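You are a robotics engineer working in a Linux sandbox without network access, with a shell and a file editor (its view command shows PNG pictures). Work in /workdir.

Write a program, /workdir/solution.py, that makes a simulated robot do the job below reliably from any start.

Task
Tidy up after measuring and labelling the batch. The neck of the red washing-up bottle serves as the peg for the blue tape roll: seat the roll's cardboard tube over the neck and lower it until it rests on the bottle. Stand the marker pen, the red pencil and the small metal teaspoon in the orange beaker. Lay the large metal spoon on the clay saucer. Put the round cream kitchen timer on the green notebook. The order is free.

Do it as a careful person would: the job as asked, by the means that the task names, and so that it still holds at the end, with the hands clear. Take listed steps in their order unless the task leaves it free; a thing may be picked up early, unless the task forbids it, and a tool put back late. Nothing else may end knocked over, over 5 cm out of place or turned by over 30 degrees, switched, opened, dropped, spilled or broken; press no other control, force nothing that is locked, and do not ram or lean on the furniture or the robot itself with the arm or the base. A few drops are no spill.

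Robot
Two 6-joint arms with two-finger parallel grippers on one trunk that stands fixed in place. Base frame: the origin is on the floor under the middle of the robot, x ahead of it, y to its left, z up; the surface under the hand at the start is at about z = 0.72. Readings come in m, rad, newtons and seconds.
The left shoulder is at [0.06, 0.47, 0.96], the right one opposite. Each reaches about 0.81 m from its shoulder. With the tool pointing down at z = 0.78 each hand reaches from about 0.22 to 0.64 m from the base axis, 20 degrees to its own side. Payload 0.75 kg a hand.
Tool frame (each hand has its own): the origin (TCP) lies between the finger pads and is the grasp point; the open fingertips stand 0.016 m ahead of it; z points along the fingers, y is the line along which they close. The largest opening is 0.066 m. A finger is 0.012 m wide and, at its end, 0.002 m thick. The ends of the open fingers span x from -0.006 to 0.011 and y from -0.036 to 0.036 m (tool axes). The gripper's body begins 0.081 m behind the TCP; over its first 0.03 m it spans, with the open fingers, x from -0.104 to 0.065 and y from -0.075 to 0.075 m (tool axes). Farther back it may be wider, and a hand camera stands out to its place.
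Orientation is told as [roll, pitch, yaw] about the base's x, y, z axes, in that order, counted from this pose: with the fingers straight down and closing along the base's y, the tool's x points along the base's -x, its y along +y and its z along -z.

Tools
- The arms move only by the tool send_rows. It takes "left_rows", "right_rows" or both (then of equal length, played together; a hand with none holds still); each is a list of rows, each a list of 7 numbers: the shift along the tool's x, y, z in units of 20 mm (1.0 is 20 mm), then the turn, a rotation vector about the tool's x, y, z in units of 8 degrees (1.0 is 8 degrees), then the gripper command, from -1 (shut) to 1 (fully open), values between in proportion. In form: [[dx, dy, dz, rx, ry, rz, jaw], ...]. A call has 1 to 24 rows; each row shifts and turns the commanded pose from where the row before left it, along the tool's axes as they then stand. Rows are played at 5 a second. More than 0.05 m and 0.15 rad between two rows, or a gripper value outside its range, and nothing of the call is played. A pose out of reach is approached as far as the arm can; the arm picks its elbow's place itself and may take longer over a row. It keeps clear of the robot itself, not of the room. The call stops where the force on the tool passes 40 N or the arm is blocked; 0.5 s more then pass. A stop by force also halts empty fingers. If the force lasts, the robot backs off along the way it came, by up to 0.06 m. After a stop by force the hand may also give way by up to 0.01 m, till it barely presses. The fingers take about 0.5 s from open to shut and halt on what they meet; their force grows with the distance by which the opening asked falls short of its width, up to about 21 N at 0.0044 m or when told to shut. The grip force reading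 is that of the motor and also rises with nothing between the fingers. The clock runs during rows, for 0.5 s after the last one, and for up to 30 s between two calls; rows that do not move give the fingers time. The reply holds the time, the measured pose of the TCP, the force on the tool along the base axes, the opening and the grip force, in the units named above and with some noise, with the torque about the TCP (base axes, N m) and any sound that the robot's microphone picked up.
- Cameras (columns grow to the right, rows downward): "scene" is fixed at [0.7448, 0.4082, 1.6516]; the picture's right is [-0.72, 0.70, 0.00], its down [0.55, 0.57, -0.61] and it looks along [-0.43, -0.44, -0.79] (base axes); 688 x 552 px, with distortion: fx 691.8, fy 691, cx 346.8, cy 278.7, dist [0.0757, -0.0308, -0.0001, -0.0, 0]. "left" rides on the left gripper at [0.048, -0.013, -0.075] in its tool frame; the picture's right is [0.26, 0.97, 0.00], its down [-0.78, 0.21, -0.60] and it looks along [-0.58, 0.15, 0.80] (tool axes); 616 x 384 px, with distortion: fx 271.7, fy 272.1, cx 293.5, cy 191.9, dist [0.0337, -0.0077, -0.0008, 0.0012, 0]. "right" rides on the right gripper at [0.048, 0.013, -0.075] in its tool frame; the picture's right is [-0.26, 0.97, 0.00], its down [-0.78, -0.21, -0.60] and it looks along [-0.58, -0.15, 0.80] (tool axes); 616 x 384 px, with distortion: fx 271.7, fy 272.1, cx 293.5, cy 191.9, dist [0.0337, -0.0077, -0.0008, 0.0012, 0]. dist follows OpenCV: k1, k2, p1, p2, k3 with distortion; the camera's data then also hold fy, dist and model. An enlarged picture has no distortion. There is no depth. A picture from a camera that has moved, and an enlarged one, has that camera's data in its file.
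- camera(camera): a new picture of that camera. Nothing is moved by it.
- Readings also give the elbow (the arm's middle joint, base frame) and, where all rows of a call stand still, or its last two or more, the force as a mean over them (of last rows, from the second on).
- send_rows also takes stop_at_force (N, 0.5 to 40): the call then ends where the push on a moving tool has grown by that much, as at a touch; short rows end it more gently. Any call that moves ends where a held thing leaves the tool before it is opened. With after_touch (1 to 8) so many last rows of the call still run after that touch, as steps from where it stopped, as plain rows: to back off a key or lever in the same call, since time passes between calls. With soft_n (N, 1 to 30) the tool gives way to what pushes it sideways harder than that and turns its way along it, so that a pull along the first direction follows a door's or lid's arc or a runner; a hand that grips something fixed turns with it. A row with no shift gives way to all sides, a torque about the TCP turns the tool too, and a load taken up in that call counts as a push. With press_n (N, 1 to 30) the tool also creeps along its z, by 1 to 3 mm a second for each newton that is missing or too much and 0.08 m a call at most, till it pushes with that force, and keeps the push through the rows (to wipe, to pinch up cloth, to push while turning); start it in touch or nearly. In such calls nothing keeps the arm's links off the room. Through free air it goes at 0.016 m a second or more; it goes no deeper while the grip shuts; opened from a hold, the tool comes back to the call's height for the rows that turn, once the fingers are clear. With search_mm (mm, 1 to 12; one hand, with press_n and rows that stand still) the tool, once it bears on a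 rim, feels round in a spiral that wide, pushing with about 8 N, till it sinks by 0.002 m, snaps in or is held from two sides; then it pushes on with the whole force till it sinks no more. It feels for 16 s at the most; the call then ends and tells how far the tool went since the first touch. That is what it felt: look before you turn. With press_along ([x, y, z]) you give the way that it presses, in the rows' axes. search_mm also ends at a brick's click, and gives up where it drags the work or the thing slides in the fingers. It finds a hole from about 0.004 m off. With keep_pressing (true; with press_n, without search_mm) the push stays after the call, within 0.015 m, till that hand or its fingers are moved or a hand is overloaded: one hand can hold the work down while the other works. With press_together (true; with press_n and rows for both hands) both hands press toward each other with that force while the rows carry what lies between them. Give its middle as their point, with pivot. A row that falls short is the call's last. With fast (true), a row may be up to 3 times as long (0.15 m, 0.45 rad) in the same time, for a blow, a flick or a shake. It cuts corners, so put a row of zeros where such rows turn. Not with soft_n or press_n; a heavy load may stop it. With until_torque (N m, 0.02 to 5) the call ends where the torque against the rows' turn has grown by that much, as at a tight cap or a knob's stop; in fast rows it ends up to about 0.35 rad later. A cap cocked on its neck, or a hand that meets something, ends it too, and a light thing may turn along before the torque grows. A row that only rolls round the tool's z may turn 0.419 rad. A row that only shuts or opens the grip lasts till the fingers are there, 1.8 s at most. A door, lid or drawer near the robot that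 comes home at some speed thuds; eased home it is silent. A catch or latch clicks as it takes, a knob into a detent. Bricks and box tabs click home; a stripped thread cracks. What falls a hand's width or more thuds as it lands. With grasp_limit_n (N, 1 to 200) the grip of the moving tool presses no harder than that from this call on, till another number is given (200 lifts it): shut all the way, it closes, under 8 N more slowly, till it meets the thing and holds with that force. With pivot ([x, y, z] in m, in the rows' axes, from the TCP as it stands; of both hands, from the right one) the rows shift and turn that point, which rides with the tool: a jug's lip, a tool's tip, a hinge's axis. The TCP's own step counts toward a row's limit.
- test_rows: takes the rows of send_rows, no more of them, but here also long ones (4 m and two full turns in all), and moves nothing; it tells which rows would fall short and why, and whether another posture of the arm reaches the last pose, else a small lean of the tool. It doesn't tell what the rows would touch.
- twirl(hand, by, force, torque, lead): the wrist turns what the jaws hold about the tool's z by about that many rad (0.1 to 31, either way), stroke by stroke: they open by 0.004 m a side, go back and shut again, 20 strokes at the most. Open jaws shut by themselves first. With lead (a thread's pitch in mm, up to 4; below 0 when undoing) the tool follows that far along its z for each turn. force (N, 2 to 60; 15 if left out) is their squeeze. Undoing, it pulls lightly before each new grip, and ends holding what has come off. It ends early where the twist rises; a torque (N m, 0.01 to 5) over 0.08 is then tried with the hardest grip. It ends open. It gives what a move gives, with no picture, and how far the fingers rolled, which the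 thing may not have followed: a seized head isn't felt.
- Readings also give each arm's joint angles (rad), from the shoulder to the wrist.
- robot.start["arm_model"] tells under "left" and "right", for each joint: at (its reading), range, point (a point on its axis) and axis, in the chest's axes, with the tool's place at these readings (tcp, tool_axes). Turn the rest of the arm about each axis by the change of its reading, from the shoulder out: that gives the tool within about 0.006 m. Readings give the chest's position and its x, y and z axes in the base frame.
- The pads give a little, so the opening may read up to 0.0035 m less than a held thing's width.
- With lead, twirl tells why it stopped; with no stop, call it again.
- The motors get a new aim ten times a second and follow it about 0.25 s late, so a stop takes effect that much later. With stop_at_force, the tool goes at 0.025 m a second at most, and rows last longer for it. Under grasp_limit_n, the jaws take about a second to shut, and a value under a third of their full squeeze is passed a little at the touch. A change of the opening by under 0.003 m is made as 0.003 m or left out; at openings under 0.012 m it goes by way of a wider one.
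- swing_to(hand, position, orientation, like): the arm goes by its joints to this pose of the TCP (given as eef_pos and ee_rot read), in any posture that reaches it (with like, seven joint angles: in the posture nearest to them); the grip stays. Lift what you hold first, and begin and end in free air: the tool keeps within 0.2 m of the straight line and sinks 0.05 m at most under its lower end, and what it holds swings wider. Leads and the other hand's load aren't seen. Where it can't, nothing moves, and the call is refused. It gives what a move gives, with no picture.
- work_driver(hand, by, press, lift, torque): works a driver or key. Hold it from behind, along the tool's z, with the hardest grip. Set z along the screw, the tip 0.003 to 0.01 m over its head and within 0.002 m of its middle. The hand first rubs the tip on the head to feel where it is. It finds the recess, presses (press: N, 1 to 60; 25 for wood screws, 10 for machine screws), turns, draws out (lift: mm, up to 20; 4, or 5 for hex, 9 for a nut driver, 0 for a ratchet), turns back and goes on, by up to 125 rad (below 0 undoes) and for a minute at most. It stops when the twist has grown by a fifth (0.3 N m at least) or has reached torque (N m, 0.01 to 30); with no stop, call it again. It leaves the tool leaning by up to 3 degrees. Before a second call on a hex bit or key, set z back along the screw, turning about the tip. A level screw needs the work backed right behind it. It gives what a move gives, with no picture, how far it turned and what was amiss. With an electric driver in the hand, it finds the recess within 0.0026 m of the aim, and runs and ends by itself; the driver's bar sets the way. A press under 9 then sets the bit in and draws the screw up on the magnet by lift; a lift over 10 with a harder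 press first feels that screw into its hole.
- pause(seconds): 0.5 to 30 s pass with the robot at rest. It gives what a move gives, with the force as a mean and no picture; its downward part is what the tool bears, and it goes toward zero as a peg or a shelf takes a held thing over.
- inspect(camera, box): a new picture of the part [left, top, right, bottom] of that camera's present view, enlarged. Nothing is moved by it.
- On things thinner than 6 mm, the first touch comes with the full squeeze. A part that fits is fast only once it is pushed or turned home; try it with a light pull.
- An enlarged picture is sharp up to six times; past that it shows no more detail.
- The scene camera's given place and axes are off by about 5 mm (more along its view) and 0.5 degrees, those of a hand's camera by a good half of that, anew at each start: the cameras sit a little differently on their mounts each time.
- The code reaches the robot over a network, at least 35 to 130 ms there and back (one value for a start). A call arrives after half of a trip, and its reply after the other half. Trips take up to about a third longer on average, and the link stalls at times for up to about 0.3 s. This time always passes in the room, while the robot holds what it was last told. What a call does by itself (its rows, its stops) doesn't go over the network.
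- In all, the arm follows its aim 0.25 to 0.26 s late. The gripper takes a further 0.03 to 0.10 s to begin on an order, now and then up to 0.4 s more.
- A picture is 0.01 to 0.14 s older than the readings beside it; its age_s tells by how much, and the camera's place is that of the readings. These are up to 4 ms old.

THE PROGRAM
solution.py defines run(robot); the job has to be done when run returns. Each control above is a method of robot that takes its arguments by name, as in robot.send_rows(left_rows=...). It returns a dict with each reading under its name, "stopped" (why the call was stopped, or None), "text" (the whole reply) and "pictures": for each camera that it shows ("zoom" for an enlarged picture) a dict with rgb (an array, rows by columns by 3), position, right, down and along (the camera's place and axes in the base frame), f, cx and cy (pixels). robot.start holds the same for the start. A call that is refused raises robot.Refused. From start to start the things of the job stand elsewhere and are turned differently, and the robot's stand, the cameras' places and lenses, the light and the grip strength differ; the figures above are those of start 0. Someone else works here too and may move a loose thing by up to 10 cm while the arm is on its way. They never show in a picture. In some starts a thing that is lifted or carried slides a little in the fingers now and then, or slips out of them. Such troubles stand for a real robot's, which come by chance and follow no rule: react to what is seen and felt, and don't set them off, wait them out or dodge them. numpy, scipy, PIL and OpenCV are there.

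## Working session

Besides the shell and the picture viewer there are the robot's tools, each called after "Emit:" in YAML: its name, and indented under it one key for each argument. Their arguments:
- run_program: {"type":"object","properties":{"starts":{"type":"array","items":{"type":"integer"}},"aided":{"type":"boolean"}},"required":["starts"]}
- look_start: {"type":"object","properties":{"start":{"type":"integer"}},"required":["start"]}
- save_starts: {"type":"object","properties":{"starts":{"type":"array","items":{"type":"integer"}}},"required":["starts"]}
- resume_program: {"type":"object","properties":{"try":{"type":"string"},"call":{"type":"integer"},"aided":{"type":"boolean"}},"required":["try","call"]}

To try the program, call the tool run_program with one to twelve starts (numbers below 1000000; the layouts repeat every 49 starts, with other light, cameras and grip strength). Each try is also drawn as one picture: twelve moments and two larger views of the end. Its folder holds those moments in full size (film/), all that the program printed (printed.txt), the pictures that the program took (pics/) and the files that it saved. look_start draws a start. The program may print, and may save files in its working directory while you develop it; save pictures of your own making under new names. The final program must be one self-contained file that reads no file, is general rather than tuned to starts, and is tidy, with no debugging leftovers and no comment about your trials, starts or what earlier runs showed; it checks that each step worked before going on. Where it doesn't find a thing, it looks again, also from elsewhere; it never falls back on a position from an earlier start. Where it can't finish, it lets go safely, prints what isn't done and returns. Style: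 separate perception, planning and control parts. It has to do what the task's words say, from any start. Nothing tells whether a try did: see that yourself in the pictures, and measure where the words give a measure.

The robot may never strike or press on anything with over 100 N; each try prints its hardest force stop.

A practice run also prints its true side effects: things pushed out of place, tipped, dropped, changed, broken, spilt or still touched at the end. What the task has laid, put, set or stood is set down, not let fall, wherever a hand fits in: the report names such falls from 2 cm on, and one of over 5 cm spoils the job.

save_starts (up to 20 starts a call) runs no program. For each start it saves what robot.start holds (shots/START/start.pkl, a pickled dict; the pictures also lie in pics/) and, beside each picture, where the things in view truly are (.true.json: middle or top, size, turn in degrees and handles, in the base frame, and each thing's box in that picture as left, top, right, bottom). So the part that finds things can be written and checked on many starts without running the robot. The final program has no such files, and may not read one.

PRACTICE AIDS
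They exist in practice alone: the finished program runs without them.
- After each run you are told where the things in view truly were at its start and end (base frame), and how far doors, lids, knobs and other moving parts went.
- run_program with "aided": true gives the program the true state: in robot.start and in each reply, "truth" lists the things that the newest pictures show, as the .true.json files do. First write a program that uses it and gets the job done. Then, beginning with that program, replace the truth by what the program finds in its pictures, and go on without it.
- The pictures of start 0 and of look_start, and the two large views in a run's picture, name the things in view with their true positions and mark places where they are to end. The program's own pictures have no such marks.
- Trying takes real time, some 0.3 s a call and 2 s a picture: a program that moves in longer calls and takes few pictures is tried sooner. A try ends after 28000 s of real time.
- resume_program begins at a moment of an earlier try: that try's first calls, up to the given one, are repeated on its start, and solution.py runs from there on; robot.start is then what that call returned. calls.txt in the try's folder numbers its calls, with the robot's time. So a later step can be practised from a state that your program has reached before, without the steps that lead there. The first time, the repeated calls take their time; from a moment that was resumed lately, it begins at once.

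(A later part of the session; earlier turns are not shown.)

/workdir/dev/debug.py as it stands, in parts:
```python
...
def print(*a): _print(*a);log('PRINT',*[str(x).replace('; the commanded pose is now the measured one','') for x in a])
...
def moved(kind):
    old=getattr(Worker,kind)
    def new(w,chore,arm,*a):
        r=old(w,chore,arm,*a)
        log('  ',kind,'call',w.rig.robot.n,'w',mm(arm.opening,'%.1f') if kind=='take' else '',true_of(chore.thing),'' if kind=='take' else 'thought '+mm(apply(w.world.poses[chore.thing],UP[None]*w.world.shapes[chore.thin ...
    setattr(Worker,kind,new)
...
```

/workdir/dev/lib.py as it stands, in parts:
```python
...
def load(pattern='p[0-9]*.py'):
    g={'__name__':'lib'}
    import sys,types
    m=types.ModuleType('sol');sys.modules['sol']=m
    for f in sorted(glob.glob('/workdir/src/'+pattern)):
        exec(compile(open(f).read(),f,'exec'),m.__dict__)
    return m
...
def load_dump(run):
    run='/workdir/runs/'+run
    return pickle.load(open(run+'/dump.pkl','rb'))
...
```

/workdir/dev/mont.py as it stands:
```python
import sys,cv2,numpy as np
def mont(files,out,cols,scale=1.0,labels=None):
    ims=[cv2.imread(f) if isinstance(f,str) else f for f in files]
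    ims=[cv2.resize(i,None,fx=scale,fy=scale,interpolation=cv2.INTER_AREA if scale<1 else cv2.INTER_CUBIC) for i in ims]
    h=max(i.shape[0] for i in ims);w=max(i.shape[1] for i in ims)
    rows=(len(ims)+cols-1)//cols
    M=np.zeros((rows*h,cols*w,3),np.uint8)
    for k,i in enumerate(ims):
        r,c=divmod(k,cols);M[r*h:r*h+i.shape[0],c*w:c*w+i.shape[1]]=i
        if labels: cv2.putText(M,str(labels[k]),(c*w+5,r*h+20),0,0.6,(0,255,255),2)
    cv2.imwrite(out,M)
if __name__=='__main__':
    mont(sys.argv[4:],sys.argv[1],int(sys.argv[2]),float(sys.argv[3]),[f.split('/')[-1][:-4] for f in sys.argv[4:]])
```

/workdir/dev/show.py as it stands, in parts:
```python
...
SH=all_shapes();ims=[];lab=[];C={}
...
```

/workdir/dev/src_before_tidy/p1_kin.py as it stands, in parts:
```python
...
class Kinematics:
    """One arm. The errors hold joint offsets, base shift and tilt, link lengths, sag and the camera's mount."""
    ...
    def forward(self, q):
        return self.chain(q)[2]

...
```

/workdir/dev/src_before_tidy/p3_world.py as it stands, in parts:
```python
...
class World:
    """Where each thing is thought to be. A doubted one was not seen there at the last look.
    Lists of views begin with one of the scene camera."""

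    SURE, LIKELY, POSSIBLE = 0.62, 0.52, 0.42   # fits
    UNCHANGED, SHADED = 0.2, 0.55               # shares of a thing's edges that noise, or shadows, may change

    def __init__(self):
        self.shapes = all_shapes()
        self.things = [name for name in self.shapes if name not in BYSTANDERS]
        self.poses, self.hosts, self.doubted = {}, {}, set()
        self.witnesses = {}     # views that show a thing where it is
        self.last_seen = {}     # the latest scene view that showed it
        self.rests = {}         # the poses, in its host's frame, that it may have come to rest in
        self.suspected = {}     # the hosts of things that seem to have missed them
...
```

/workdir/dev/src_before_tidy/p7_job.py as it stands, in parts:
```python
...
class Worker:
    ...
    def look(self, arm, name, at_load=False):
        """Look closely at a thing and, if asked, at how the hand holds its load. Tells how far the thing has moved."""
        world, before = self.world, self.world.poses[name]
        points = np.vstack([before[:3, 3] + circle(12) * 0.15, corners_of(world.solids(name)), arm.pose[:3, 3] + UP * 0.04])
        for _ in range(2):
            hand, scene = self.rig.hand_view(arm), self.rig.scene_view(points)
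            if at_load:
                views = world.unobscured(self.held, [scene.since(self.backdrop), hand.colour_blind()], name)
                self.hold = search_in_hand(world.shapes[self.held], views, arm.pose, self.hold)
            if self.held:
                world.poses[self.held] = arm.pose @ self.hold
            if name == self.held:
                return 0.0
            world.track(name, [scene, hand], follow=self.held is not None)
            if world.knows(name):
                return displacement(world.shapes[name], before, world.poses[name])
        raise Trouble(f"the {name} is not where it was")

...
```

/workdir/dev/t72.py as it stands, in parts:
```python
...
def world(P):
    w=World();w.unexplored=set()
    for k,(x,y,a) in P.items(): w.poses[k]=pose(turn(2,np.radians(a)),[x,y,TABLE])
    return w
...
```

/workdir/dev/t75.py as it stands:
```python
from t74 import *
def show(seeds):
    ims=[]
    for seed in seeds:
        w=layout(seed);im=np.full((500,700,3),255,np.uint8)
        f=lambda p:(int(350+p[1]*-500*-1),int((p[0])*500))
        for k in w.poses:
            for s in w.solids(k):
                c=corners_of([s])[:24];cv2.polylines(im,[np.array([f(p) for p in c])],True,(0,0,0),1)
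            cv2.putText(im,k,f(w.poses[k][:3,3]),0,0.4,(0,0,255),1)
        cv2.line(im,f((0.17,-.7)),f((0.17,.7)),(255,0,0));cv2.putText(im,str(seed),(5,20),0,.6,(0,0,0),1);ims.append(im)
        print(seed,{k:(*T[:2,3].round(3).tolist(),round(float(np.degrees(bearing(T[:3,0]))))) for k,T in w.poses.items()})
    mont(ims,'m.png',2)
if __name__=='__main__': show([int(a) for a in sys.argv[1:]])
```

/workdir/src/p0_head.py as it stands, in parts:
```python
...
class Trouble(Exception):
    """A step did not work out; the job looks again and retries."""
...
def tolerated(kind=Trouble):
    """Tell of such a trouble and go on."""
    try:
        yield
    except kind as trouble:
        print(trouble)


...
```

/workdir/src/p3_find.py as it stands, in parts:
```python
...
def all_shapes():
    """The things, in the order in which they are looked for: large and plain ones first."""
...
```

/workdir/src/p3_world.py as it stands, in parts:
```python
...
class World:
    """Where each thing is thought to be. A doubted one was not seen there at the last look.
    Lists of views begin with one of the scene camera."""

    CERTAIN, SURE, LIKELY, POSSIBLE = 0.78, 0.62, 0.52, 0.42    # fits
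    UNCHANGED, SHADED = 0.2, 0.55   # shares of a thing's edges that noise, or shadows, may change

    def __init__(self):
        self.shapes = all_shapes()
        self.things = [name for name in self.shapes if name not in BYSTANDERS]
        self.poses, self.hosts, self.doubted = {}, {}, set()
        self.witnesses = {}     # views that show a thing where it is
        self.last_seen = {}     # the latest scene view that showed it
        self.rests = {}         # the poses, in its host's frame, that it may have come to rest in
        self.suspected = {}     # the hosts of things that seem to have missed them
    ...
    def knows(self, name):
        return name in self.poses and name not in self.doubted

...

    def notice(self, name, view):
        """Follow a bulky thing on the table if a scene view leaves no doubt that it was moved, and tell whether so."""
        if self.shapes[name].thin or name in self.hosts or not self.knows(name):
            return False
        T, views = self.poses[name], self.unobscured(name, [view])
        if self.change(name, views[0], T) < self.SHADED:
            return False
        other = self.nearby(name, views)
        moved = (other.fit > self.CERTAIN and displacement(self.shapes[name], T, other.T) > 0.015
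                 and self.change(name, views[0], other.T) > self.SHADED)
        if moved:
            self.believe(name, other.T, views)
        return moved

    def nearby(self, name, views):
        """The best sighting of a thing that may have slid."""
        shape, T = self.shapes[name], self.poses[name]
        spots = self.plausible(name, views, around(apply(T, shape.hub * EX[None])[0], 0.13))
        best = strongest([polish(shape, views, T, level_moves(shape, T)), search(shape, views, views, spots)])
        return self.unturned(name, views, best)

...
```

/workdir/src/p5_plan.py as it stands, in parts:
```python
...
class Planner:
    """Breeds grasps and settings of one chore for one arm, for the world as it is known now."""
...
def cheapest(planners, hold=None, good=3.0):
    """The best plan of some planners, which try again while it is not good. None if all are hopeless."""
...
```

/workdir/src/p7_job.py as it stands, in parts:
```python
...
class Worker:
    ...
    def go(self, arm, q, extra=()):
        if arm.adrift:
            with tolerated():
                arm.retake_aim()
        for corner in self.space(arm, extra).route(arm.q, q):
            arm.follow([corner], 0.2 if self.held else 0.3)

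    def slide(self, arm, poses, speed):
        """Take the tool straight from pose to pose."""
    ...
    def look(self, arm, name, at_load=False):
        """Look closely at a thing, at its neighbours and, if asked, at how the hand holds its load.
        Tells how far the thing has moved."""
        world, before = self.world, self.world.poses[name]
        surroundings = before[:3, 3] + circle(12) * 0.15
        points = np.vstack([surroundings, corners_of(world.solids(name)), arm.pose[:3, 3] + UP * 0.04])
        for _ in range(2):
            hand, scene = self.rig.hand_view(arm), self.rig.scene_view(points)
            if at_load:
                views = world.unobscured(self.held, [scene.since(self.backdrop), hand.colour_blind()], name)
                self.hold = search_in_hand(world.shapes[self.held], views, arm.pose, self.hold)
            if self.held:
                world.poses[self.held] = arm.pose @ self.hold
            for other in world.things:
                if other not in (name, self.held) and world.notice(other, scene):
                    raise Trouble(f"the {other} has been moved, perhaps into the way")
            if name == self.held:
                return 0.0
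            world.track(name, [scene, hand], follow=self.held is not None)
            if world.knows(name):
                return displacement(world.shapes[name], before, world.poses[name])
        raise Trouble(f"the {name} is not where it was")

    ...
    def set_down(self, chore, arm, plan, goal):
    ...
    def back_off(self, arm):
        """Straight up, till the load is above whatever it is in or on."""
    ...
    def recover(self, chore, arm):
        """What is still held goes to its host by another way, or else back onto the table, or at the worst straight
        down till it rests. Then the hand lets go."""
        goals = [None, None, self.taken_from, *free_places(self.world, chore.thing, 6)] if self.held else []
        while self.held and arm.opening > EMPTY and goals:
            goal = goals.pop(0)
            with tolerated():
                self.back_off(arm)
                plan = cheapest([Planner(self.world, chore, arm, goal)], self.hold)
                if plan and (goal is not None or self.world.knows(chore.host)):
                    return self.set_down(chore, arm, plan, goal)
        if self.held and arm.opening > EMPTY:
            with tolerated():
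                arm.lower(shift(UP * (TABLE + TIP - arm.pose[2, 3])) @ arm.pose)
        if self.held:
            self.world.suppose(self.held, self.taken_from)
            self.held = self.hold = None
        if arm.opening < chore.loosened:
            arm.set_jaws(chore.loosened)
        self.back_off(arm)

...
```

Emit:
run_program:
  starts: [33,32,82,77,83,76]
  aided: true

```text
start 33: the program ran to its end; ended at 532 s after 366 calls; force stops 0; side effects: none; picture: runs/056_start33/film.png
truly, at the start (base frame, m): kitchen timer middle [0.592, -0.28, 0.737], turned -126.0 degrees; notebook middle [0.356, -0.332, 0.726], turned -173.0 degrees; spoon middle [0.274, 0.136, 0.729], turned -92.0 degrees; plant saucer middle [0.413, 0.3, 0.734], turned 82.0 degrees; marker pen middle [0.43, 0.01, 0.729], turned 0.0 degrees; orange beaker middle [0.628, -0.057, 0.778], turned -171.0 degrees; pencil middle [0.443, -0.036, 0.724], turned 3.0 degrees; teaspoon middle [0.389, -0.175, 0.727], turned 178.0 degrees; masking tape middle [0.401, 0.12, 0.732], turned 132.0 degrees; washing-up liquid middle [0.711, 0.132, 0.832], turned 85.0 degrees; microfibre cloth middle [0.392, -0.952, 0.723], its own corners [[0.273, -0.841, 0.723], [0.28, -1.063, 0.723], [0.504, -1.058, 0.723], [0.498, -0.836, 0.724]], 100% lying open
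truly, at the end (base frame, m): kitchen timer middle [0.355, -0.328, 0.75], turned 166.0 degrees; notebook middle [0.356, -0.332, 0.726], turned -173.0 degrees; spoon middle [0.375, 0.29, 0.746], turned 11.0 degrees; plant saucer middle [0.413, 0.3, 0.734], turned 82.0 degrees; marker pen middle [0.635, -0.061, 0.787], turned -159.0 degrees; orange beaker middle [0.629, -0.057, 0.778], turned -171.0 degrees; pencil middle [0.638, -0.045, 0.8], turned -166.0 degrees; teaspoon middle [0.643, -0.046, 0.789], turned -143.0 degrees; masking tape middle [0.711, 0.132, 0.861], turned 154.0 degrees; washing-up liquid middle [0.711, 0.132, 0.832], turned 85.0 degrees; dial middle [0.355, -0.328, 0.781], turned to 0.0 degrees (shut 0.0, open 355.0)
truly, parts that move: dial turns from 0 (shut) to 355 (open) degrees: 0 at the start, 0 to 0 on the way, 0 at the end
the marker is not where it was

start 32: the program ran to its end; ended at 484 s after 345 calls; force stops 0; side effects: none; picture: runs/056_start32/film.png
truly, at the start (base frame, m): kitchen timer middle [0.514, -0.346, 0.737], turned -78.0 degrees; notebook middle [0.303, -0.358, 0.726], turned 99.0 degrees; spoon middle [0.26, 0.08, 0.729], turned -90.0 degrees; plant saucer middle [0.42, 0.24, 0.734], turned -90.0 degrees; marker pen middle [0.404, -0.014, 0.729], turned -147.0 degrees; orange beaker middle [0.561, -0.061, 0.778], turned 2.0 degrees; pencil middle [0.31, -0.123, 0.724], turned 153.0 degrees; teaspoon middle [0.518, -0.204, 0.727], turned 5.0 degrees; masking tape middle [0.37, 0.1, 0.732], turned -90.0 degrees; washing-up liquid middle [0.593, 0.106, 0.832], turned -11.0 degrees; dial middle [0.514, -0.346, 0.768], turned to 0.0 degrees (shut 0.0, open 355.0)
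truly, at the end (base frame, m): kitchen timer middle [0.308, -0.35, 0.75], turned -155.0 degrees; notebook middle [0.303, -0.358, 0.726], turned 99.0 degrees; spoon middle [0.396, 0.269, 0.746], turned -51.0 degrees; plant saucer middle [0.42, 0.24, 0.734], turned -90.0 degrees; marker pen middle [0.564, -0.061, 0.788], turned 41.0 degrees; orange beaker middle [0.561, -0.061, 0.778], turned 2.0 degrees; pencil middle [0.557, -0.053, 0.806], turned 173.0 degrees; teaspoon middle [0.575, -0.05, 0.789], turned -137.0 degrees; masking tape middle [0.593, 0.107, 0.861], turned -168.0 degrees; washing-up liquid middle [0.593, 0.106, 0.832], turned -11.0 degrees; dial middle [0.308, -0.35, 0.781], turned to 0.0 degrees (shut 0.0, open 355.0)
truly, parts that move: dial turns from 0 (shut) to 355 (open) degrees: 0 at the start, 0 to 0 on the way, 0 at the end
the bottle has been moved, perhaps into the way

start 82: the program ran to its end; ended at 730 s after 526 calls; force stops 0; side effects: none; picture: runs/056_start82/film.png
truly, at the start (base frame, m): kitchen timer middle [0.592, -0.28, 0.737], turned -126.0 degrees; notebook middle [0.356, -0.332, 0.726], turned -173.0 degrees; spoon middle [0.274, 0.136, 0.729], turned -92.0 degrees; plant saucer middle [0.413, 0.3, 0.734], turned 82.0 degrees; marker pen middle [0.43, 0.01, 0.729], turned 0.0 degrees; orange beaker middle [0.628, -0.057, 0.778], turned -171.0 degrees; pencil middle [0.443, -0.036, 0.724], turned 3.0 degrees; teaspoon middle [0.389, -0.175, 0.727], turned 178.0 degrees; masking tape middle [0.401, 0.12, 0.732], turned 132.0 degrees; washing-up liquid middle [0.711, 0.132, 0.832], turned 85.0 degrees; dial middle [0.592, -0.28, 0.768], turned to 0.0 degrees (shut 0.0, open 355.0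)
truly, at the end (base frame, m): kitchen timer middle [0.354, -0.331, 0.75], turned 163.0 degrees; notebook middle [0.356, -0.332, 0.726], turned -173.0 degrees; spoon middle [0.372, 0.287, 0.746], turned 18.0 degrees; plant saucer middle [0.413, 0.3, 0.734], turned 82.0 degrees; marker pen middle [0.627, -0.069, 0.788], turned 23.0 degrees; orange beaker middle [0.629, -0.057, 0.778], turned -171.0 degrees; pencil middle [0.608, -0.057, 0.8], turned 48.0 degrees; teaspoon middle [0.638, -0.047, 0.788], turned -151.0 degrees; masking tape middle [0.711, 0.133, 0.86], turned 154.0 degrees; washing-up liquid middle [0.711, 0.132, 0.832], turned 85.0 degrees; dial middle [0.354, -0.331, 0.781], turned to 0.5 degrees (shut 0.0, open 355.0)
truly, parts that move: dial turns from 0 (shut) to 355 (open) degrees: 0 at the start, 0 to 0.5 on the way, 0.5 at the end
the left arm was stopped: stopped in row 8 (left hand): the held thing left the tool; the commanded pose is now the measured one
the left arm was stopped: stopped in row 9 (left hand): the held thing left the tool; the commanded pose is now the measured one
the teaspoon is not where it was
the right arm was stopped: stopped in row 4 (right hand): the held thing left the tool; the commanded pose is now the measured one

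start 77: the program ran to its end; ended at 457 s after 349 calls; force stops 0; side effects: none; picture: runs/056_start77/film.png
truly, at the start (base frame, m): kitchen timer middle [0.531, -0.219, 0.737], turned 63.0 degrees; notebook middle [0.346, -0.37, 0.726], turned -78.0 degrees; spoon middle [0.301, 0.122, 0.729], turned 94.0 degrees; plant saucer middle [0.47, 0.19, 0.734], turned -90.0 degrees; marker pen middle [0.492, -0.083, 0.729], turned 8.0 degrees; orange beaker middle [0.706, -0.121, 0.778], turned -180.0 degrees; pencil middle [0.42, -0.155, 0.724], turned 2.0 degrees; teaspoon middle [0.332, -0.22, 0.727], turned 170.0 degrees; masking tape middle [0.443, 0.016, 0.732], turned 9.0 degrees; washing-up liquid middle [0.658, 0.124, 0.832], turned 15.0 degrees; dial middle [0.531, -0.219, 0.768], turned to 0.0 degrees (shut 0.0, open 355.0)
truly, at the end (base frame, m): kitchen timer middle [0.346, -0.372, 0.75], turned -3.0 degrees; notebook middle [0.346, -0.37, 0.726], turned -78.0 degrees; spoon middle [0.448, 0.155, 0.746], turned 57.0 degrees; plant saucer middle [0.47, 0.19, 0.734], turned -90.0 degrees; marker pen middle [0.692, -0.123, 0.789], turned 36.0 degrees; orange beaker middle [0.705, -0.122, 0.778], turned -179.0 degrees; pencil middle [0.701, -0.131, 0.804], turned -3.0 degrees; teaspoon middle [0.691, -0.144, 0.791], turned 60.0 degrees; masking tape middle [0.658, 0.124, 0.861], turned 6.0 degrees; washing-up liquid middle [0.658, 0.124, 0.832], turned 16.0 degrees; dial middle [0.346, -0.372, 0.781], turned to 0.0 degrees (shut 0.0, open 355.0)
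truly, parts that move: dial turns from 0 (shut) to 355 (open) degrees: 0 at the start, 0 to 0 on the way, 0 at the end

start 83: the program ran to its end; ended at 887 s after 599 calls; force stops 1, the hardest at 40 N; side effects: none; picture: runs/056_start83/film.png
truly, at the start (base frame, m): kitchen timer middle [0.556, -0.258, 0.737], turned 27.0 degrees; notebook middle [0.375, -0.403, 0.726], turned -77.0 degrees; spoon middle [0.317, 0.1, 0.729], turned 78.0 degrees; plant saucer middle [0.534, 0.243, 0.734], turned 73.0 degrees; marker pen middle [0.444, -0.07, 0.729], turned 0.0 degrees; orange beaker middle [0.615, -0.113, 0.778], turned -176.0 degrees; pencil middle [0.45, -0.197, 0.724], turned 115.0 degrees; teaspoon middle [0.291, -0.162, 0.727], turned 92.0 degrees; masking tape middle [0.465, 0.046, 0.732], turned -175.0 degrees; washing-up liquid middle [0.629, -0.004, 0.832], turned 132.0 degrees; dial middle [0.556, -0.258, 0.768], turned to 0.0 degrees (shut 0.0, open 355.0)
truly, at the end (base frame, m): kitchen timer middle [0.373, -0.404, 0.75], turned 75.0 degrees; notebook middle [0.375, -0.403, 0.726], turned -77.0 degrees; spoon middle [0.511, 0.208, 0.746], turned 58.0 degrees; plant saucer middle [0.534, 0.243, 0.734], turned 73.0 degrees; marker pen middle [0.624, -0.115, 0.787], turned -158.0 degrees; orange beaker middle [0.616, -0.113, 0.778], turned -176.0 degrees; pencil middle [0.625, -0.096, 0.801], turned -174.0 degrees; teaspoon middle [0.633, -0.102, 0.79], turned -148.0 degrees; masking tape middle [0.627, -0.005, 0.859], turned -179.0 degrees; washing-up liquid middle [0.63, -0.004, 0.832], turned 131.0 degrees; dial middle [0.373, -0.404, 0.781], turned to 0.0 degrees (shut 0.0, open 355.0)
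truly, parts that move: dial turns from 0 (shut) to 355 (open) degrees: 0 at the start, 0 to 0.1 on the way, 0 at the end
the timer slid in the fingers and was stood back
the left arm was stopped: stopped in row 5 (left hand): the held thing left the tool; the commanded pose is now the measured one
the right arm has no way to move the tape
the right arm was stopped: stopped in row 6 (right hand): the force on the tool passed its limit at 40 N (the readings are from after the stop); the commanded pose is now the measured one

start 76: the program ran to its end; ended at 502 s after 351 calls; force stops 0; side effects: none; picture: runs/056_start76/film.png
truly, at the start (base frame, m): kitchen timer middle [0.544, -0.182, 0.737], turned -59.0 degrees; notebook middle [0.346, -0.309, 0.726], turned 55.0 degrees; spoon middle [0.275, 0.239, 0.729], turned 97.0 degrees; plant saucer middle [0.593, 0.371, 0.734], turned 79.0 degrees; marker pen middle [0.41, 0.146, 0.729], turned 0.0 degrees; orange beaker middle [0.564, 0.01, 0.778], turned 149.0 degrees; pencil middle [0.367, 0.014, 0.724], turned -176.0 degrees; teaspoon middle [0.388, -0.04, 0.727], turned -164.0 degrees; masking tape middle [0.415, 0.312, 0.732], turned 75.0 degrees; washing-up liquid middle [0.635, 0.126, 0.832], turned -22.0 degrees; dial middle [0.544, -0.182, 0.768], turned to 0.0 degrees (shut 0.0, open 355.0)
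truly, at the end (base frame, m): kitchen timer middle [0.35, -0.305, 0.75], turned -128.0 degrees; notebook middle [0.346, -0.309, 0.726], turned 55.0 degrees; spoon middle [0.56, 0.347, 0.746], turned 32.0 degrees; plant saucer middle [0.593, 0.371, 0.734], turned 79.0 degrees; marker pen middle [0.571, -0.004, 0.789], turned 41.0 degrees; orange beaker middle [0.565, 0.011, 0.778], turned 149.0 degrees; pencil middle [0.567, 0.003, 0.802], turned -56.0 degrees; teaspoon middle [0.572, 0.019, 0.787], turned -131.0 degrees; masking tape middle [0.634, 0.125, 0.86], turned -1.0 degrees; washing-up liquid middle [0.635, 0.126, 0.832], turned -22.0 degrees; dial middle [0.35, -0.305, 0.781], turned to 0.0 degrees (shut 0.0, open 355.0)
truly, parts that move: dial turns from 0 (shut) to 355 (open) degrees: 0 at the start, 0 to 0 on the way, 0 at the end
```

```bash
cd /workdir; grep -n -B12 -A12 "has been moved" runs/056_start32/log.txt | cut -c1-190; echo; grep -n -B22 -A14 "force on the tool" runs/056_start83/log.txt | cut -c1-190; cat dev/show.py
```

```text
24- 432    set_down call 192 w  true 396,269,26 yaw -51.0 tilt 9 thought 396,268,23
25- 447   #17 confirm spoon 0.75 at 398,264,15 yaw -51 moved 6.3  true 396,269,26 yaw -51.0 tilt 9
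26- 450 PLAN teaspoon  right 0.2 [0.53 0.52 0.24]
27- 477    shut call 218 w 8.0 tcp 463,-212,16
28- 479    take call 219 w 8.0 true 518,-204,57 yaw 5.0 tilt 0 
29- 495   #20 in hand 0.98 resid -1,0,-2 tilt+0
30- 513    lower -1/5 -1/5 -2/5 -1/6 miss -0,0,-1
31- 517    set_down call 236 w  true 574,-50,69 yaw -137.0 tilt 70 thought 575,-52,71
32- 542 PLAN marker  right 1.6 [0.54 0.4  0.26]
33- 571    shut call 259 w 19.2 tcp 361,-43,21
34- 573    take call 260 w 19.2 true 404,-13,59 yaw -148.0 tilt 1 
35- 589   #25 in hand 0.99 resid -1,-0,-3 tilt+0 -> shift -1,-2,0 swing 1 resid -0,-2,-2 tilt-0
36: 603 PRINT the bottle has been moved, perhaps into the way
37- 607 PLAN marker  right 0.9 [0.5  0.05 0.87]
38- 631   #26 in hand 0.92 resid 2,-1,1 tilt-0
39- 652    lower 1/6 1/5 2/6 2/5 miss -0,1,2
40- 656    set_down call 293 w  true 564,-61,68 yaw 41.0 tilt 64 thought 567,-58,65
41- 680 PLAN pencil  right 1.0 [0.51 0.48 0.43]
42- 707    shut call 317 w 6.0 tcp 361,-152,15
43- 709    take call 318 w 6.0 true 313,-122,57 yaw 152.0 tilt 1 
44- 720   #31 in hand 0.96 resid 1,0,2 tilt-1 -> shift -2,-0,0 swing 1 resid -0,0,0 tilt-0
45- 741    lower 1/4 3/6 -2/6 1/6 miss 1,1,1
46- 745    set_down call 335 w  true 557,-53,86 yaw 173.0 tilt 77 thought 578,-59,79
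47- 761 end, calls 345 MB 530

18- 380 PLAN tape  left 2.1 [0.31 0.   0.85]
19- 407    shut call 180 w 19.4 tcp 425,27,26
20- 410    take call 181 w 19.4 true 463,47,61 yaw -173.0 tilt 0 
21- 413 PRINT the left arm was stopped: stopped in row 5 (left hand): the held thing left the tool
22- 418    retake left moved -0,0,-3
23- 433   #13 track tape here 0.02/0.7 other 0.13 by 173 at 466,45,0 yaw 0 moved 0.0 DOUBT true 449,-92,26 yaw 140.0 tilt 14
24- 433   #13 find tape s 0.57/0.5 at 443,-106,0 yaw 0 moved 153.0  true 449,-92,26 yaw 140.0 tilt 14
25- 434   #13 track marker here 0.13/0.3 other 0.38 by 27 at 445,-69,0 yaw -0 moved 0.0 DOUBT true 439,-112,8 yaw -8.0 tilt 54
26- 435   #13 find marker s 0.42/0.2 at 445,-69,0 yaw -0 moved 0.0 DOUBT true 439,-112,8 yaw -8.0 tilt 54
27- 438    retake right moved 0,-0,-0
28- 474   #14 refine tape s 0.25/2.0 at 443,-106,0 yaw 0 moved 0.0 DOUBT true 449,-92,26 yaw 140.0 tilt 14
29- 591   #15 track tape at 451,-92,0 yaw 0 moved 16.3  true 449,-92,26 yaw 140.0 tilt 14
30- 599 PLAN tape  right 2.9 [0.65 0.   0.8 ]
31- 635    shut call 268 w 20.9 tcp 490,-117,32
32- 638    take call 269 w 17.7 true 452,-92,78 yaw 138.0 tilt 20 
33- 654   #18 in hand 0.99 resid -1,-3,17 tilt+19 -> shift -17,-3,-5 swing -19 resid 0,-0,1 tilt+0
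34- 659 PLAN tape  none
35- 659 PRINT the right arm has no way to move the tape
36- 668 PLAN tape  none
37- 677 PLAN tape  none
38- 685 PLAN tape relay none
39- 691 PLAN tape relay right 0.3 [0.17 0.62 0.26]
40: 695 PRINT the right arm was stopped: stopped in row 6 (right hand): the force on the tool passed its limit at 40 N (the readings are from after the stop)
41- 698 PLAN tape relay right 0.1 [0.78 0.17 0.06]
42- 700    retake right moved 0,1,-10
43- 711   #19 in hand 0.94 resid -0,1,2 tilt+5
44- 736    lower 0/5 -1/6 -0/6 -2/7 -1/7 -1/8 1/10 miss -1,2,1
45- 741    set_down call 302 w  true 450,46,12 yaw 118.0 tilt 0 thought 451,43,12
46- 757   #20 track tape here 0.76/0.7 other 0.88 by 2 at 451,43,0 yaw -49 moved 0.0  
47- 758   #20 track marker here -0.29/0.6 other 0.81 by 24 at 446,-93,0 yaw -14 moved 24.2  true 444,-98,9 yaw -19.0 tilt 18
48- 788   #21 refine tape s 0.84/2.2 at 450,46,0 yaw -49 moved 2.6  
49- 790 PLAN tape  left 2.1 [0.34 0.   0.52]
50- 817    shut call 349 w 19.4 tcp 404,57,25
51- 819    take call 350 w 19.4 true 445,50,60 yaw 122.0 tilt 0 
52- 830   #24 in hand 0.94 resid -3,-0,0 tilt+0 -> shift 2,-3,-3 swing 1 resid 1,-1,0 tilt+1
53- 848    lower -1/4 -2/4 -3/5 0/6 miss 1,0,0
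54- 853    set_down call 367 w  true 627,-5,139 yaw -179.0 tilt 5 thought 629,-4,140
"""show.py run:dumps:thing[:half[:p]] ...  -> m.png (p = plain, without outlines)"""
from lib import *
import sys
SH=all_shapes();ims=[];lab=[];C={}
for a in sys.argv[1:]:
    run,ns,name,*r=a.split(':')
    if run not in C: C[run]=load_dump(run)
    for n in map(int,ns.split(',')):
        e=C[run][n];P=dict(e.get('after',e['poses']))
        if 'in_hand' in e: P[e['held']]=e['in_hand']
        T=P.get(name,e['poses'].get(name))
        for p in e['views'][:2]:
            v=unpack(p);im=plain(v)
            if len(r)<2:
                for m in {name,e['held']}|{g for g,h in e['hosts'].items() if h==name}:
                    if m in P: draw(v,SH[m],P[m],im)
            hand=v.source[0]!='scene'
            ims.append(cv2.resize(im[:,116:500],(350,350)) if hand else crop(v,im,T,float(r[0]) if r else 0.11,SH[name].height*0.6,350));lab.append('%s#%d'%(run[4:],n))
mont(ims,'m.png',min(4,len(ims)),1,lab)
```

```bash
cd /workdir/dev; python - <<'E'
from lib import *
D=load_dump('056_start32');SH=all_shapes()
for i in range(24,29): print(i,D[i]['kind'],D[i]['call'],D[i]['poses']['bottle'][:2,3],D[i]['poses']['tape'][:3,3])
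E
cd ..; sed -n 262,282p runs/056_start32/calls.txt | awk '{print $1,$2,$4}' | tr '\n' ';'; ls runs/056_start32/pics | grep png | awk -F_ '$1>=300 && $1<=335' | tr '\n' ' '; cd dev; python show.py 056_start32:24,25,26:bottle:0.16 056_start83:15,18:tape:0.13
```

```text
24 track 253 [0.593 0.103] [0.594 0.103 0.848]
25 hand 265 [0.593 0.103] [0.594 0.103 0.848]
26 hand 279 [0.569 0.214] [0.57  0.215 0.848]
27 track 285 [0.569 0.214] [0.57  0.215 0.848]
28 track 304 [0.569 0.214] [0.57  0.215 0.848]
262 380.3 send_rows;263 382.1 send_rows;264 382.2 camera;265 383.6 inspect;266 385.1 send_rows;267 385.9 send_rows;268 386.7 send_rows;269 388.6 send_rows;270 389.4 send_rows;271 389.5 camera;272 390.4 inspect;273 392.9 send_rows;274 395.7 send_rows;275 398.7 send_rows;276 403.4 send_rows;277 407.0 send_rows;278 407.1 camera;279 407.7 inspect;280 408.9 send_rows;281 409.7 send_rows;282 412.1 send_rows;300_right.png 301_zoom.png 308_right.png 309_zoom.png 315_right.png 316_zoom.png 322_right.png 323_zoom.png 335_zoom.png 
```

View /workdir/dev/m.png

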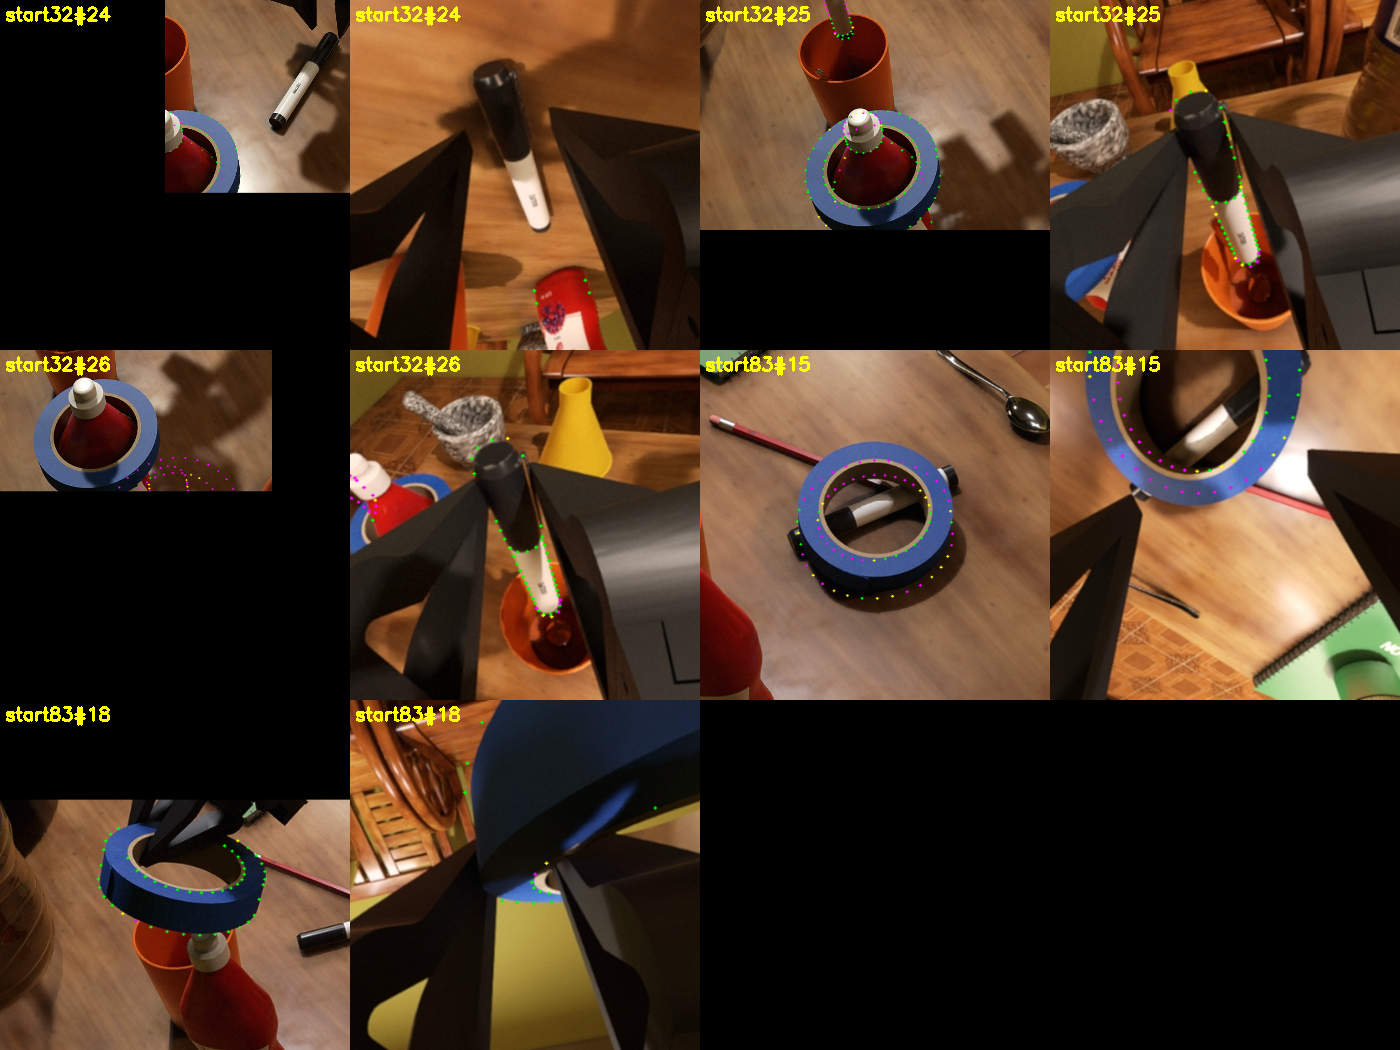

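```bash
cd /workdir && python - <<'E'
p='src/p3_world.py';s=open(p).read()
s=s.replace('''    CERTAIN, SURE, LIKELY, POSSIBLE = 0.78, 0.62, 0.52, 0.42    # fits
    UNCHANGED, SHADED = 0.2, 0.55   # shares of a thing's edges that noise, or shadows, may change
''','''    SURE, LIKELY, POSSIBLE = 0.62, 0.52, 0.42   # fits
    UNCHANGED, SHADED = 0.2, 0.55               # shares of a thing's edges that noise, or shadows, may change
''')
a=s.index('    def notice(');b=s.index('    def nearby(');s=s[:a]+s[b:]
open(p,'w').write(s)
p='src/p7_job.py';s=open(p).read()
s=s.replace('''            for other in world.things:
                if other not in (name, self.held) and world.notice(other, scene):
                    raise Trouble(f"the {other} has been moved, perhaps into the way")
''','')
s=s.replace('''"""Look closely at a thing, at its neighbours and, if asked, at how the hand holds its load.
        Tells how far the thing has moved."""''','''"""Look closely at a thing and, if asked, at how the hand holds its load. Tells how far the thing has moved."""''')
open(p,'w').write(s)
E
cd dev; python - <<'E'
from lib import *
L=pickle.load(open('/workdir/runs/056_start83/lags.pkl','rb'));K=Kinematics([.06,-.47,.96])
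for e in L:
    if 268<=e['call']<=290:
        T0,T,TA=K.forward(e['q0']),K.forward(e['q']),K.forward(e['aims'][-1])
        print(e['call'],len(e['aims']),T0[:3,3],'->',T[:3,3],'aim',TA[:3,3],'z',T[:3,2],'q',e['q'],'F',e['F'],'STOP' if e['stopped'] else '')
        if e['stopped']: print(e['aims']);print(K.forward(e['aims'])[:,:3,3])
D=load_dump('056_start83');print({k:v[:3,3] for k,v in D[18]['poses'].items()})
E
```

```text
268 2 [ 0.498 -0.125  0.751] -> [ 0.498 -0.125  0.751] aim [ 0.502 -0.122  0.757] z [ 0.522  0.66  -0.54 ] q [ 0.568  0.805  1.857 -0.543 -0.562  0.312] F [-8.5, -4.8, 6.1] 
269 8 [ 0.498 -0.125  0.751] -> [ 0.498 -0.125  0.801] aim [ 0.504 -0.121  0.827] z [ 0.525  0.658 -0.54 ] q [ 0.569  0.662  1.9   -0.631 -0.478  0.41 ] F [10.9, 6.4, -13.2] 
270 4 [ 0.498 -0.125  0.801] -> [ 0.533 -0.073  0.883] aim [ 0.539 -0.067  0.92 ] z [ 0.563  0.718 -0.41 ] q [ 0.614  0.617  1.708 -0.719 -0.41   0.445] F [-2.0, -3.6, -10.2] 
271 10 [ 0.533 -0.073  0.883] -> [0.547 0.05  1.057] aim [0.546 0.052 1.072] z [ 0.676  0.698 -0.237] q [ 0.825  0.629  1.156 -0.734  0.034  1.013] F [-5.6, -18.5, 4.2] 
272 8 [0.547 0.05  1.057] -> [ 0.633 -0.054  1.084] aim [ 0.635 -0.056  1.099] z [ 0.908  0.259 -0.33 ] q [ 0.749  0.678  0.912 -0.939  0.56   0.971] F [-20.3, -20.6, -5.8] 
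273 4 [ 0.633 -0.054  1.084] -> [ 0.64  -0.06   1.008] aim [ 0.64  -0.059  1.023] z [ 0.896  0.072 -0.439] q [ 0.778  0.847  0.785 -0.97   0.775  1.165] F [-22.7, -23.2, -3.6] 
276 3 [ 0.64  -0.06   1.008] -> [ 0.639 -0.06   1.027] aim [ 0.636 -0.062  1.075] z [ 0.892  0.074 -0.446] q [ 0.779  0.837  0.737 -0.912  0.812  1.098] F [-2.3, -4.3, -10.4] 
277 3 [ 0.639 -0.06   1.027] -> [ 0.638 -0.06   1.047] aim [ 0.639 -0.059  1.062] z [ 0.893  0.071 -0.444] q [ 0.78   0.836  0.673 -0.872  0.856  1.031] F [-24.6, -26.4, -8.0] 
278 4 [ 0.638 -0.06   1.047] -> [ 0.637 -0.058  1.067] aim [ 0.638 -0.059  1.082] z [ 0.891  0.083 -0.446] q [ 0.781  0.854  0.571 -0.809  0.904  0.941] F [-24.6, -26.8, -8.9] 
279 7 [ 0.637 -0.058  1.067] -> [ 0.637 -0.057  1.086] aim [ 0.637 -0.059  1.101] z [ 0.891  0.083 -0.447] q [ 0.781  0.9    0.417 -0.753  0.982  0.847] F [-21.6, -22.9, -8.6] 
280 8 [ 0.637 -0.057  1.086] -> [ 0.612 -0.02   1.049] aim [0.566 0.016 1.04 ] z [ 0.835  0.208 -0.509] q [ 0.815  0.841  0.613 -0.668  0.849  0.776] F [-22.4, -23.3, -8.7] STOP
[[ 0.786  0.842  0.422 -0.749  0.964  0.841]
 [ 0.795  0.829  0.469 -0.729  0.931  0.826]
 [ 0.808  0.806  0.549 -0.695  0.877  0.8  ]
 [ 0.822  0.783  0.63  -0.662  0.823  0.775]
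 [ 0.835  0.761  0.711 -0.628  0.768  0.751]
 [ 0.849  0.739  0.789 -0.594  0.715  0.724]
 [ 0.857  0.726  0.835 -0.573  0.682  0.708]
 [ 0.86   0.721  0.851 -0.566  0.672  0.703]]
[[ 0.63  -0.057  1.126]
 [ 0.625 -0.047  1.117]
 [ 0.615 -0.031  1.101]
 [ 0.604 -0.017  1.085]
 [ 0.592 -0.004  1.069]
 [ 0.578  0.008  1.053]
 [ 0.569  0.014  1.044]
 [ 0.566  0.016  1.04 ]]
281 5 [ 0.612 -0.02   1.049] -> [ 0.612 -0.022  1.086] aim [ 0.612 -0.02   1.083] z [ 0.851  0.215 -0.479] q [ 0.814  0.85   0.492 -0.639  0.911  0.721] F [-22.8, -26.4, -10.0] 
283 8 [ 0.613 -0.021  1.076] -> [0.533 0.034 0.896] aim [0.533 0.037 0.934] z [ 0.607  0.392 -0.691] q [ 0.881  0.841  1.005 -0.429  0.554  0.659] F [18.1, 24.0, -5.1] 
284 5 [0.533 0.034 0.896] -> [0.486 0.005 0.804] aim [0.49  0.011 0.835] z [ 0.49   0.362 -0.793] q [ 0.886  0.836  1.278 -0.383  0.416  0.578] F [16.3, 18.8, -7.6] 
287 2 [0.486 0.005 0.804] -> [0.485 0.002 0.796] aim [0.49  0.006 0.807] z [ 0.473  0.349 -0.809] q [ 0.883  0.849  1.269 -0.349  0.434  0.532] F [-15.0, -18.6, 2.9] 
288 1 [0.485 0.002 0.796] -> [0.486 0.004 0.799] aim [0.492 0.015 0.84 ] z [ 0.471  0.348 -0.81 ] q [ 0.883  0.85   1.255 -0.336  0.447  0.526] F [0.3, -2.7, -8.7] 
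289 2 [0.486 0.004 0.799] -> [0.486 0.005 0.782] aim [0.489 0.013 0.793] z [ 0.472  0.353 -0.808] q [ 0.885  0.885  1.252 -0.361  0.413  0.55 ] F [-12.5, -16.6, 5.3] 
{'bottle': array([ 0.63 , -0.005,  0.72 ]), 'vinegar': array([ 0.784, -0.311,  0.72 ]), 'basin': array([ 0.731, -0.589,  0.72 ]), 'beaker': array([ 0.616, -0.113,  0.72 ]), 'timer': array([ 0.375, -0.402,  0.733]), 'tape': array([ 0.631, -0.005,  0.977]), 'saucer': array([0.535, 0.241, 0.72 ]), 'notebook': array([ 0.376, -0.405,  0.72 ]), 'marker': array([ 0.445, -0.069,  0.72 ]), 'pencil': array([ 0.451, -0.197,  0.72 ]), 'spoon': array([0.319, 0.1  , 0.72 ]), 'teaspoon': array([ 0.292, -0.162,  0.72 ])}
```

```bash
cd /workdir && python - <<'E'
p='src/p7_job.py';s=open(p).read()
old='''            with tolerated():
                self.back_off(arm)
                plan = cheapest([Planner(self.world, chore, arm, goal)], self.hold)
                if plan and (goal is not None or self.world.knows(chore.host)):
                    return self.set_down(chore, arm, plan, goal)
'''
new='''            plan = cheapest([Planner(self.world, chore, arm, goal)], self.hold)
            if plan and (goal is not None or self.world.knows(chore.host)):
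                with tolerated():
                    self.back_off(arm)
                    return self.set_down(chore, arm, plan, goal)
'''
assert old in s
open(p,'w').write(s.replace(old,new))
E
wc -l dev/mc1.txt; grep -v " ok " dev/mc1.txt; grep -c '\[' dev/mc1.txt; cut -c1-170 runs/056_start82/log.txt | grep -v -e lower -e shut -e "take call" -e "in hand" | head -60
```

```text
187 dev/mc1.txt
82 FAIL time:0.3 tape:1.1 [spoon: no arm has a way to move the spoon] teas:0.4 mark:1.3 penc:1.1 [spoon: no arm has a way to move the spoon] 391
157 FAIL time:0.3 tape:1.1 spoo:0.6 [teaspoon: no arm has a way to move the teaspoon] mark:0.2 penc:0.5 [teaspoon: no arm has a way to move the teaspoon] 250
209 FAIL time:0.3 tape:1.1 spoo:1.3 [teaspoon: no arm has a way to move the teaspoon] mark:0.4 penc:0.6 [teaspoon: no arm has a way to move the teaspoon] 213
3
 207 PLAN timer  right 0.3 [0.91 0.62 0.21]
 242    likeness 0.59 true 592,-280,63 yaw -126.0 tilt 1
 256   #4 track notebook here 0.87/1.1 other 0.97 by 3 at 356,-327,0 yaw 7 moved 1.5  
 266   #5 track notebook here 0.96/1.2 other 0.98 by 2 at 356,-327,0 yaw 7 moved 0.0  
 279    set_down call 106 w  true 354,-331,30 yaw 163.0 tilt 0 thought 356,-328,43
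 290   #6 confirm timer 0.77 at 357,-326,13 yaw 7 moved 2.0  
 300 PLAN tape  left 3.1 [0.31 0.   0.75]
 324   #8 track tape here 0.88/1.1 other 0.88 by 0 at 403,122,0 yaw 0 moved 0.2  
 336 PRINT the left arm was stopped: stopped in row 8 (left hand): the held thing left the tool
 340    retake left moved -0,0,-1
 352   #9 track tape here 0.20/0.6 other 0.93 by 10 at 399,113,0 yaw 0 moved 9.8  true 397,111,12 yaw 116.0 tilt 0
 384   #10 refine tape s 0.84/2.3 at 400,113,0 yaw 0 moved 0.5  
 393 PLAN tape  left 3.1 [0.28 0.01 0.3 ]
 429 PRINT the left arm was stopped: stopped in row 9 (left hand): the held thing left the tool
 433    retake left moved 0,1,-1
 445   #13 track tape here -0.02/0.6 other 0.91 by 32 at 397,81,0 yaw 0 moved 32.1  true 395,78,12 yaw 109.0 tilt 0
 478   #14 refine tape s 0.86/1.9 at 398,81,0 yaw 0 moved 0.4  
 480 PLAN tape  left 2.9 [0.22 0.   0.71]
 552    set_down call 245 w  true 711,133,140 yaw 154.0 tilt 4 thought 712,134,140
 565   #20 confirm tape 0 tilt 4 0.77 at 713,134,128 yaw 74 moved 4.5  true 711,133,140 yaw 154.0 tilt 4
 567 PLAN spoon  left 0.1 [0.54 0.5  0.13]
 589   #22 track spoon here 0.81/1.9 other 0.80 by 1 at 277,137,0 yaw -92 moved 0.6  
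 622   #24 track saucer here 0.92/1.0 other 0.93 by 1 at 414,301,0 yaw 0 moved 0.0  
 635    set_down call 291 w  true 372,287,26 yaw 18.0 tilt 8 thought 377,289,23
 645   #25 confirm spoon 0.86 at 373,288,15 yaw 19 moved 3.1  
 650 PLAN teaspoon  right 0.2 [0.61 0.48 0.39]
 676   #27 track teaspoon here 0.17/1.6 other 0.64 by 86 at 390,-171,0 yaw 178 moved 0.0 DOUBT true 394,-87,7 yaw -174.0 tilt 18
 684   #28 track teaspoon here 0.17/1.6 other 0.65 by 86 at 390,-171,0 yaw 178 moved 0.0 DOUBT true 394,-87,7 yaw -174.0 tilt 18
 684 PRINT the teaspoon is not where it was
 705   #29 track teaspoon here 0.08/0.9 other 0.82 by 88 at 397,-83,0 yaw -175 moved 88.4  true 394,-87,7 yaw -174.0 tilt 18
 749   #30 refine teaspoon s 0.71/3.3 at 397,-83,0 yaw -176 moved 0.7  
 754 PLAN teaspoon  right 0.6 [0.4  0.46 0.04]
 813   #34 track beaker here 0.95/0.8 other 0.95 by 0 at 629,-54,0 yaw 0 moved 0.1  
 826    set_down call 373 w  true 641,-47,69 yaw -152.0 tilt 69 thought 640,-45,70
 845 PLAN marker  right 2.4 [0.72 0.56 0.16]
 910   #40 track beaker here 0.98/0.9 other 0.97 by 1 at 629,-54,0 yaw 0 moved 0.0  
 925    set_down call 421 w  true 627,-69,68 yaw 23.0 tilt 117 thought 643,-73,69
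 948 PLAN pencil  right 1.1 [0.53 0.51 0.37]
 983 PRINT the right arm was stopped: stopped in row 4 (right hand): the held thing left the tool
 986    retake right moved -0,-0,-2
 999   #44 track pencil here -0.24/0.7 other 0.92 by 10 at 442,-24,0 yaw -0 moved 9.7  true 439,-27,4 yaw -1.0 tilt 36
1033   #45 refine pencil s 0.84/2.7 at 442,-25,0 yaw -1 moved 0.3  
1039 PLAN pencil  right 1.0 [0.54 0.48 0.37]
1106    set_down call 515 w  true 608,-57,80 yaw 48.0 tilt 111 thought 609,-61,80
1121 end, calls 526 MB 534
```

```bash
cd /workdir/dev; python t75.py 157 209
```

```text
157 {'vinegar': (0.681, -0.257, 0), 'basin': (0.641, -0.542, 0), 'bottle': (0.652, 0.182, -61), 'beaker': (0.516, -0.131, 79), 'notebook': (0.344, -0.399, -175), 'saucer': (0.528, 0.227, 2), 'tape': (0.402, 0.022, -73), 'timer': (0.456, -0.201, -36), 'spoon': (0.263, 0.007, 88), 'marker': (0.338, -0.067, 131), 'pencil': (0.324, -0.161, 109), 'teaspoon': (0.235, -0.178, -89)}
209 {'vinegar': (0.731, -0.257, 0), 'basin': (0.691, -0.542, 0), 'bottle': (0.557, -0.011, -130), 'beaker': (0.543, -0.146, 76), 'notebook': (0.36, -0.304, 153), 'saucer': (0.428, 0.213, -169), 'tape': (0.387, 0.07, 113), 'timer': (0.58, -0.227, 74), 'spoon': (0.235, 0.232, 94), 'marker': (0.342, -0.07, 168), 'pencil': (0.346, -0.127, 16), 'teaspoon': (0.476, -0.142, -114)}
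```

View /workdir/dev/m.png

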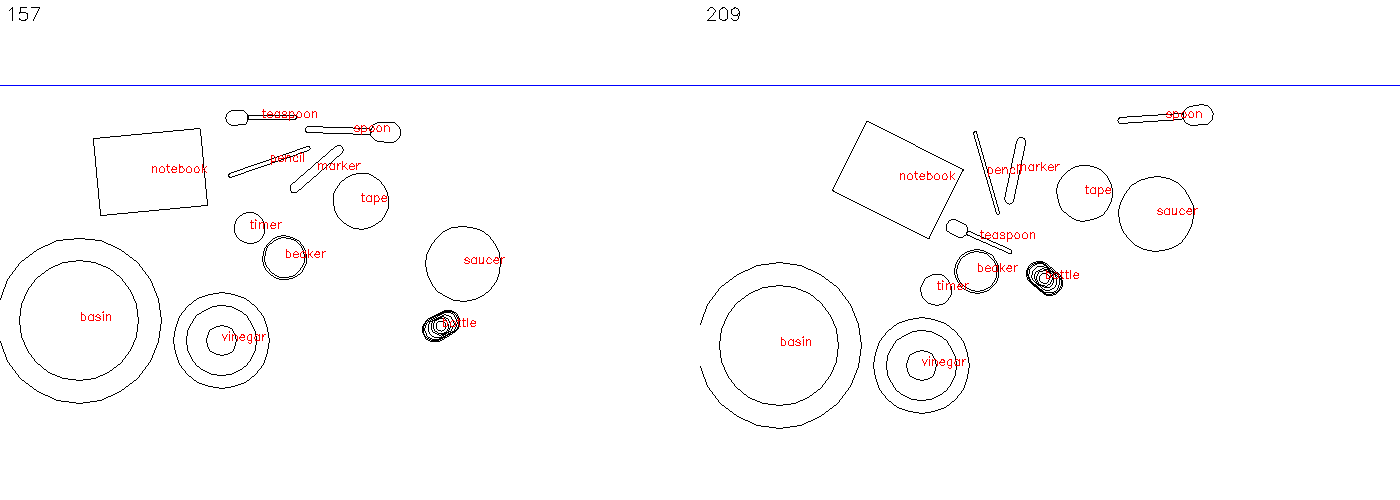

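```bash
cd /workdir/dev; python - <<'E'
import pickle,glob,collections,numpy as np
C=collections.defaultdict(list)
for f in glob.glob('/workdir/runs/0[45]*/lags.pkl'):
    L=pickle.load(open(f,'rb'));last=None
    for e in L:
        if e['held'] in('spoon','teaspoon') and 'w' in e: C[e['held']].append(round(e['w']*2000)/2)
for k,v in C.items(): print(k,sorted(collections.Counter(v).items()))
E
grep -h -A14 "relay" /workdir/runs/0[45]*/log.txt | grep -c "set_down"; grep -h "relay" /workdir/runs/0[45]*/log.txt | awk '{print $3,$5}' | sort | uniq -c
```

```text
spoon [(0.0, 4), (1.5, 231), (2.0, 27), (6.5, 54), (7.0, 59), (8.5, 28), (9.0, 9), (9.5, 88), (10.0, 329), (10.5, 82)]
teaspoon [(0.0, 4), (1.5, 29), (7.5, 39), (8.0, 681), (8.5, 175)]
5
      1 tape none
      2 tape right
      4 teaspoon none
      2 teaspoon right
      7 timer right
```

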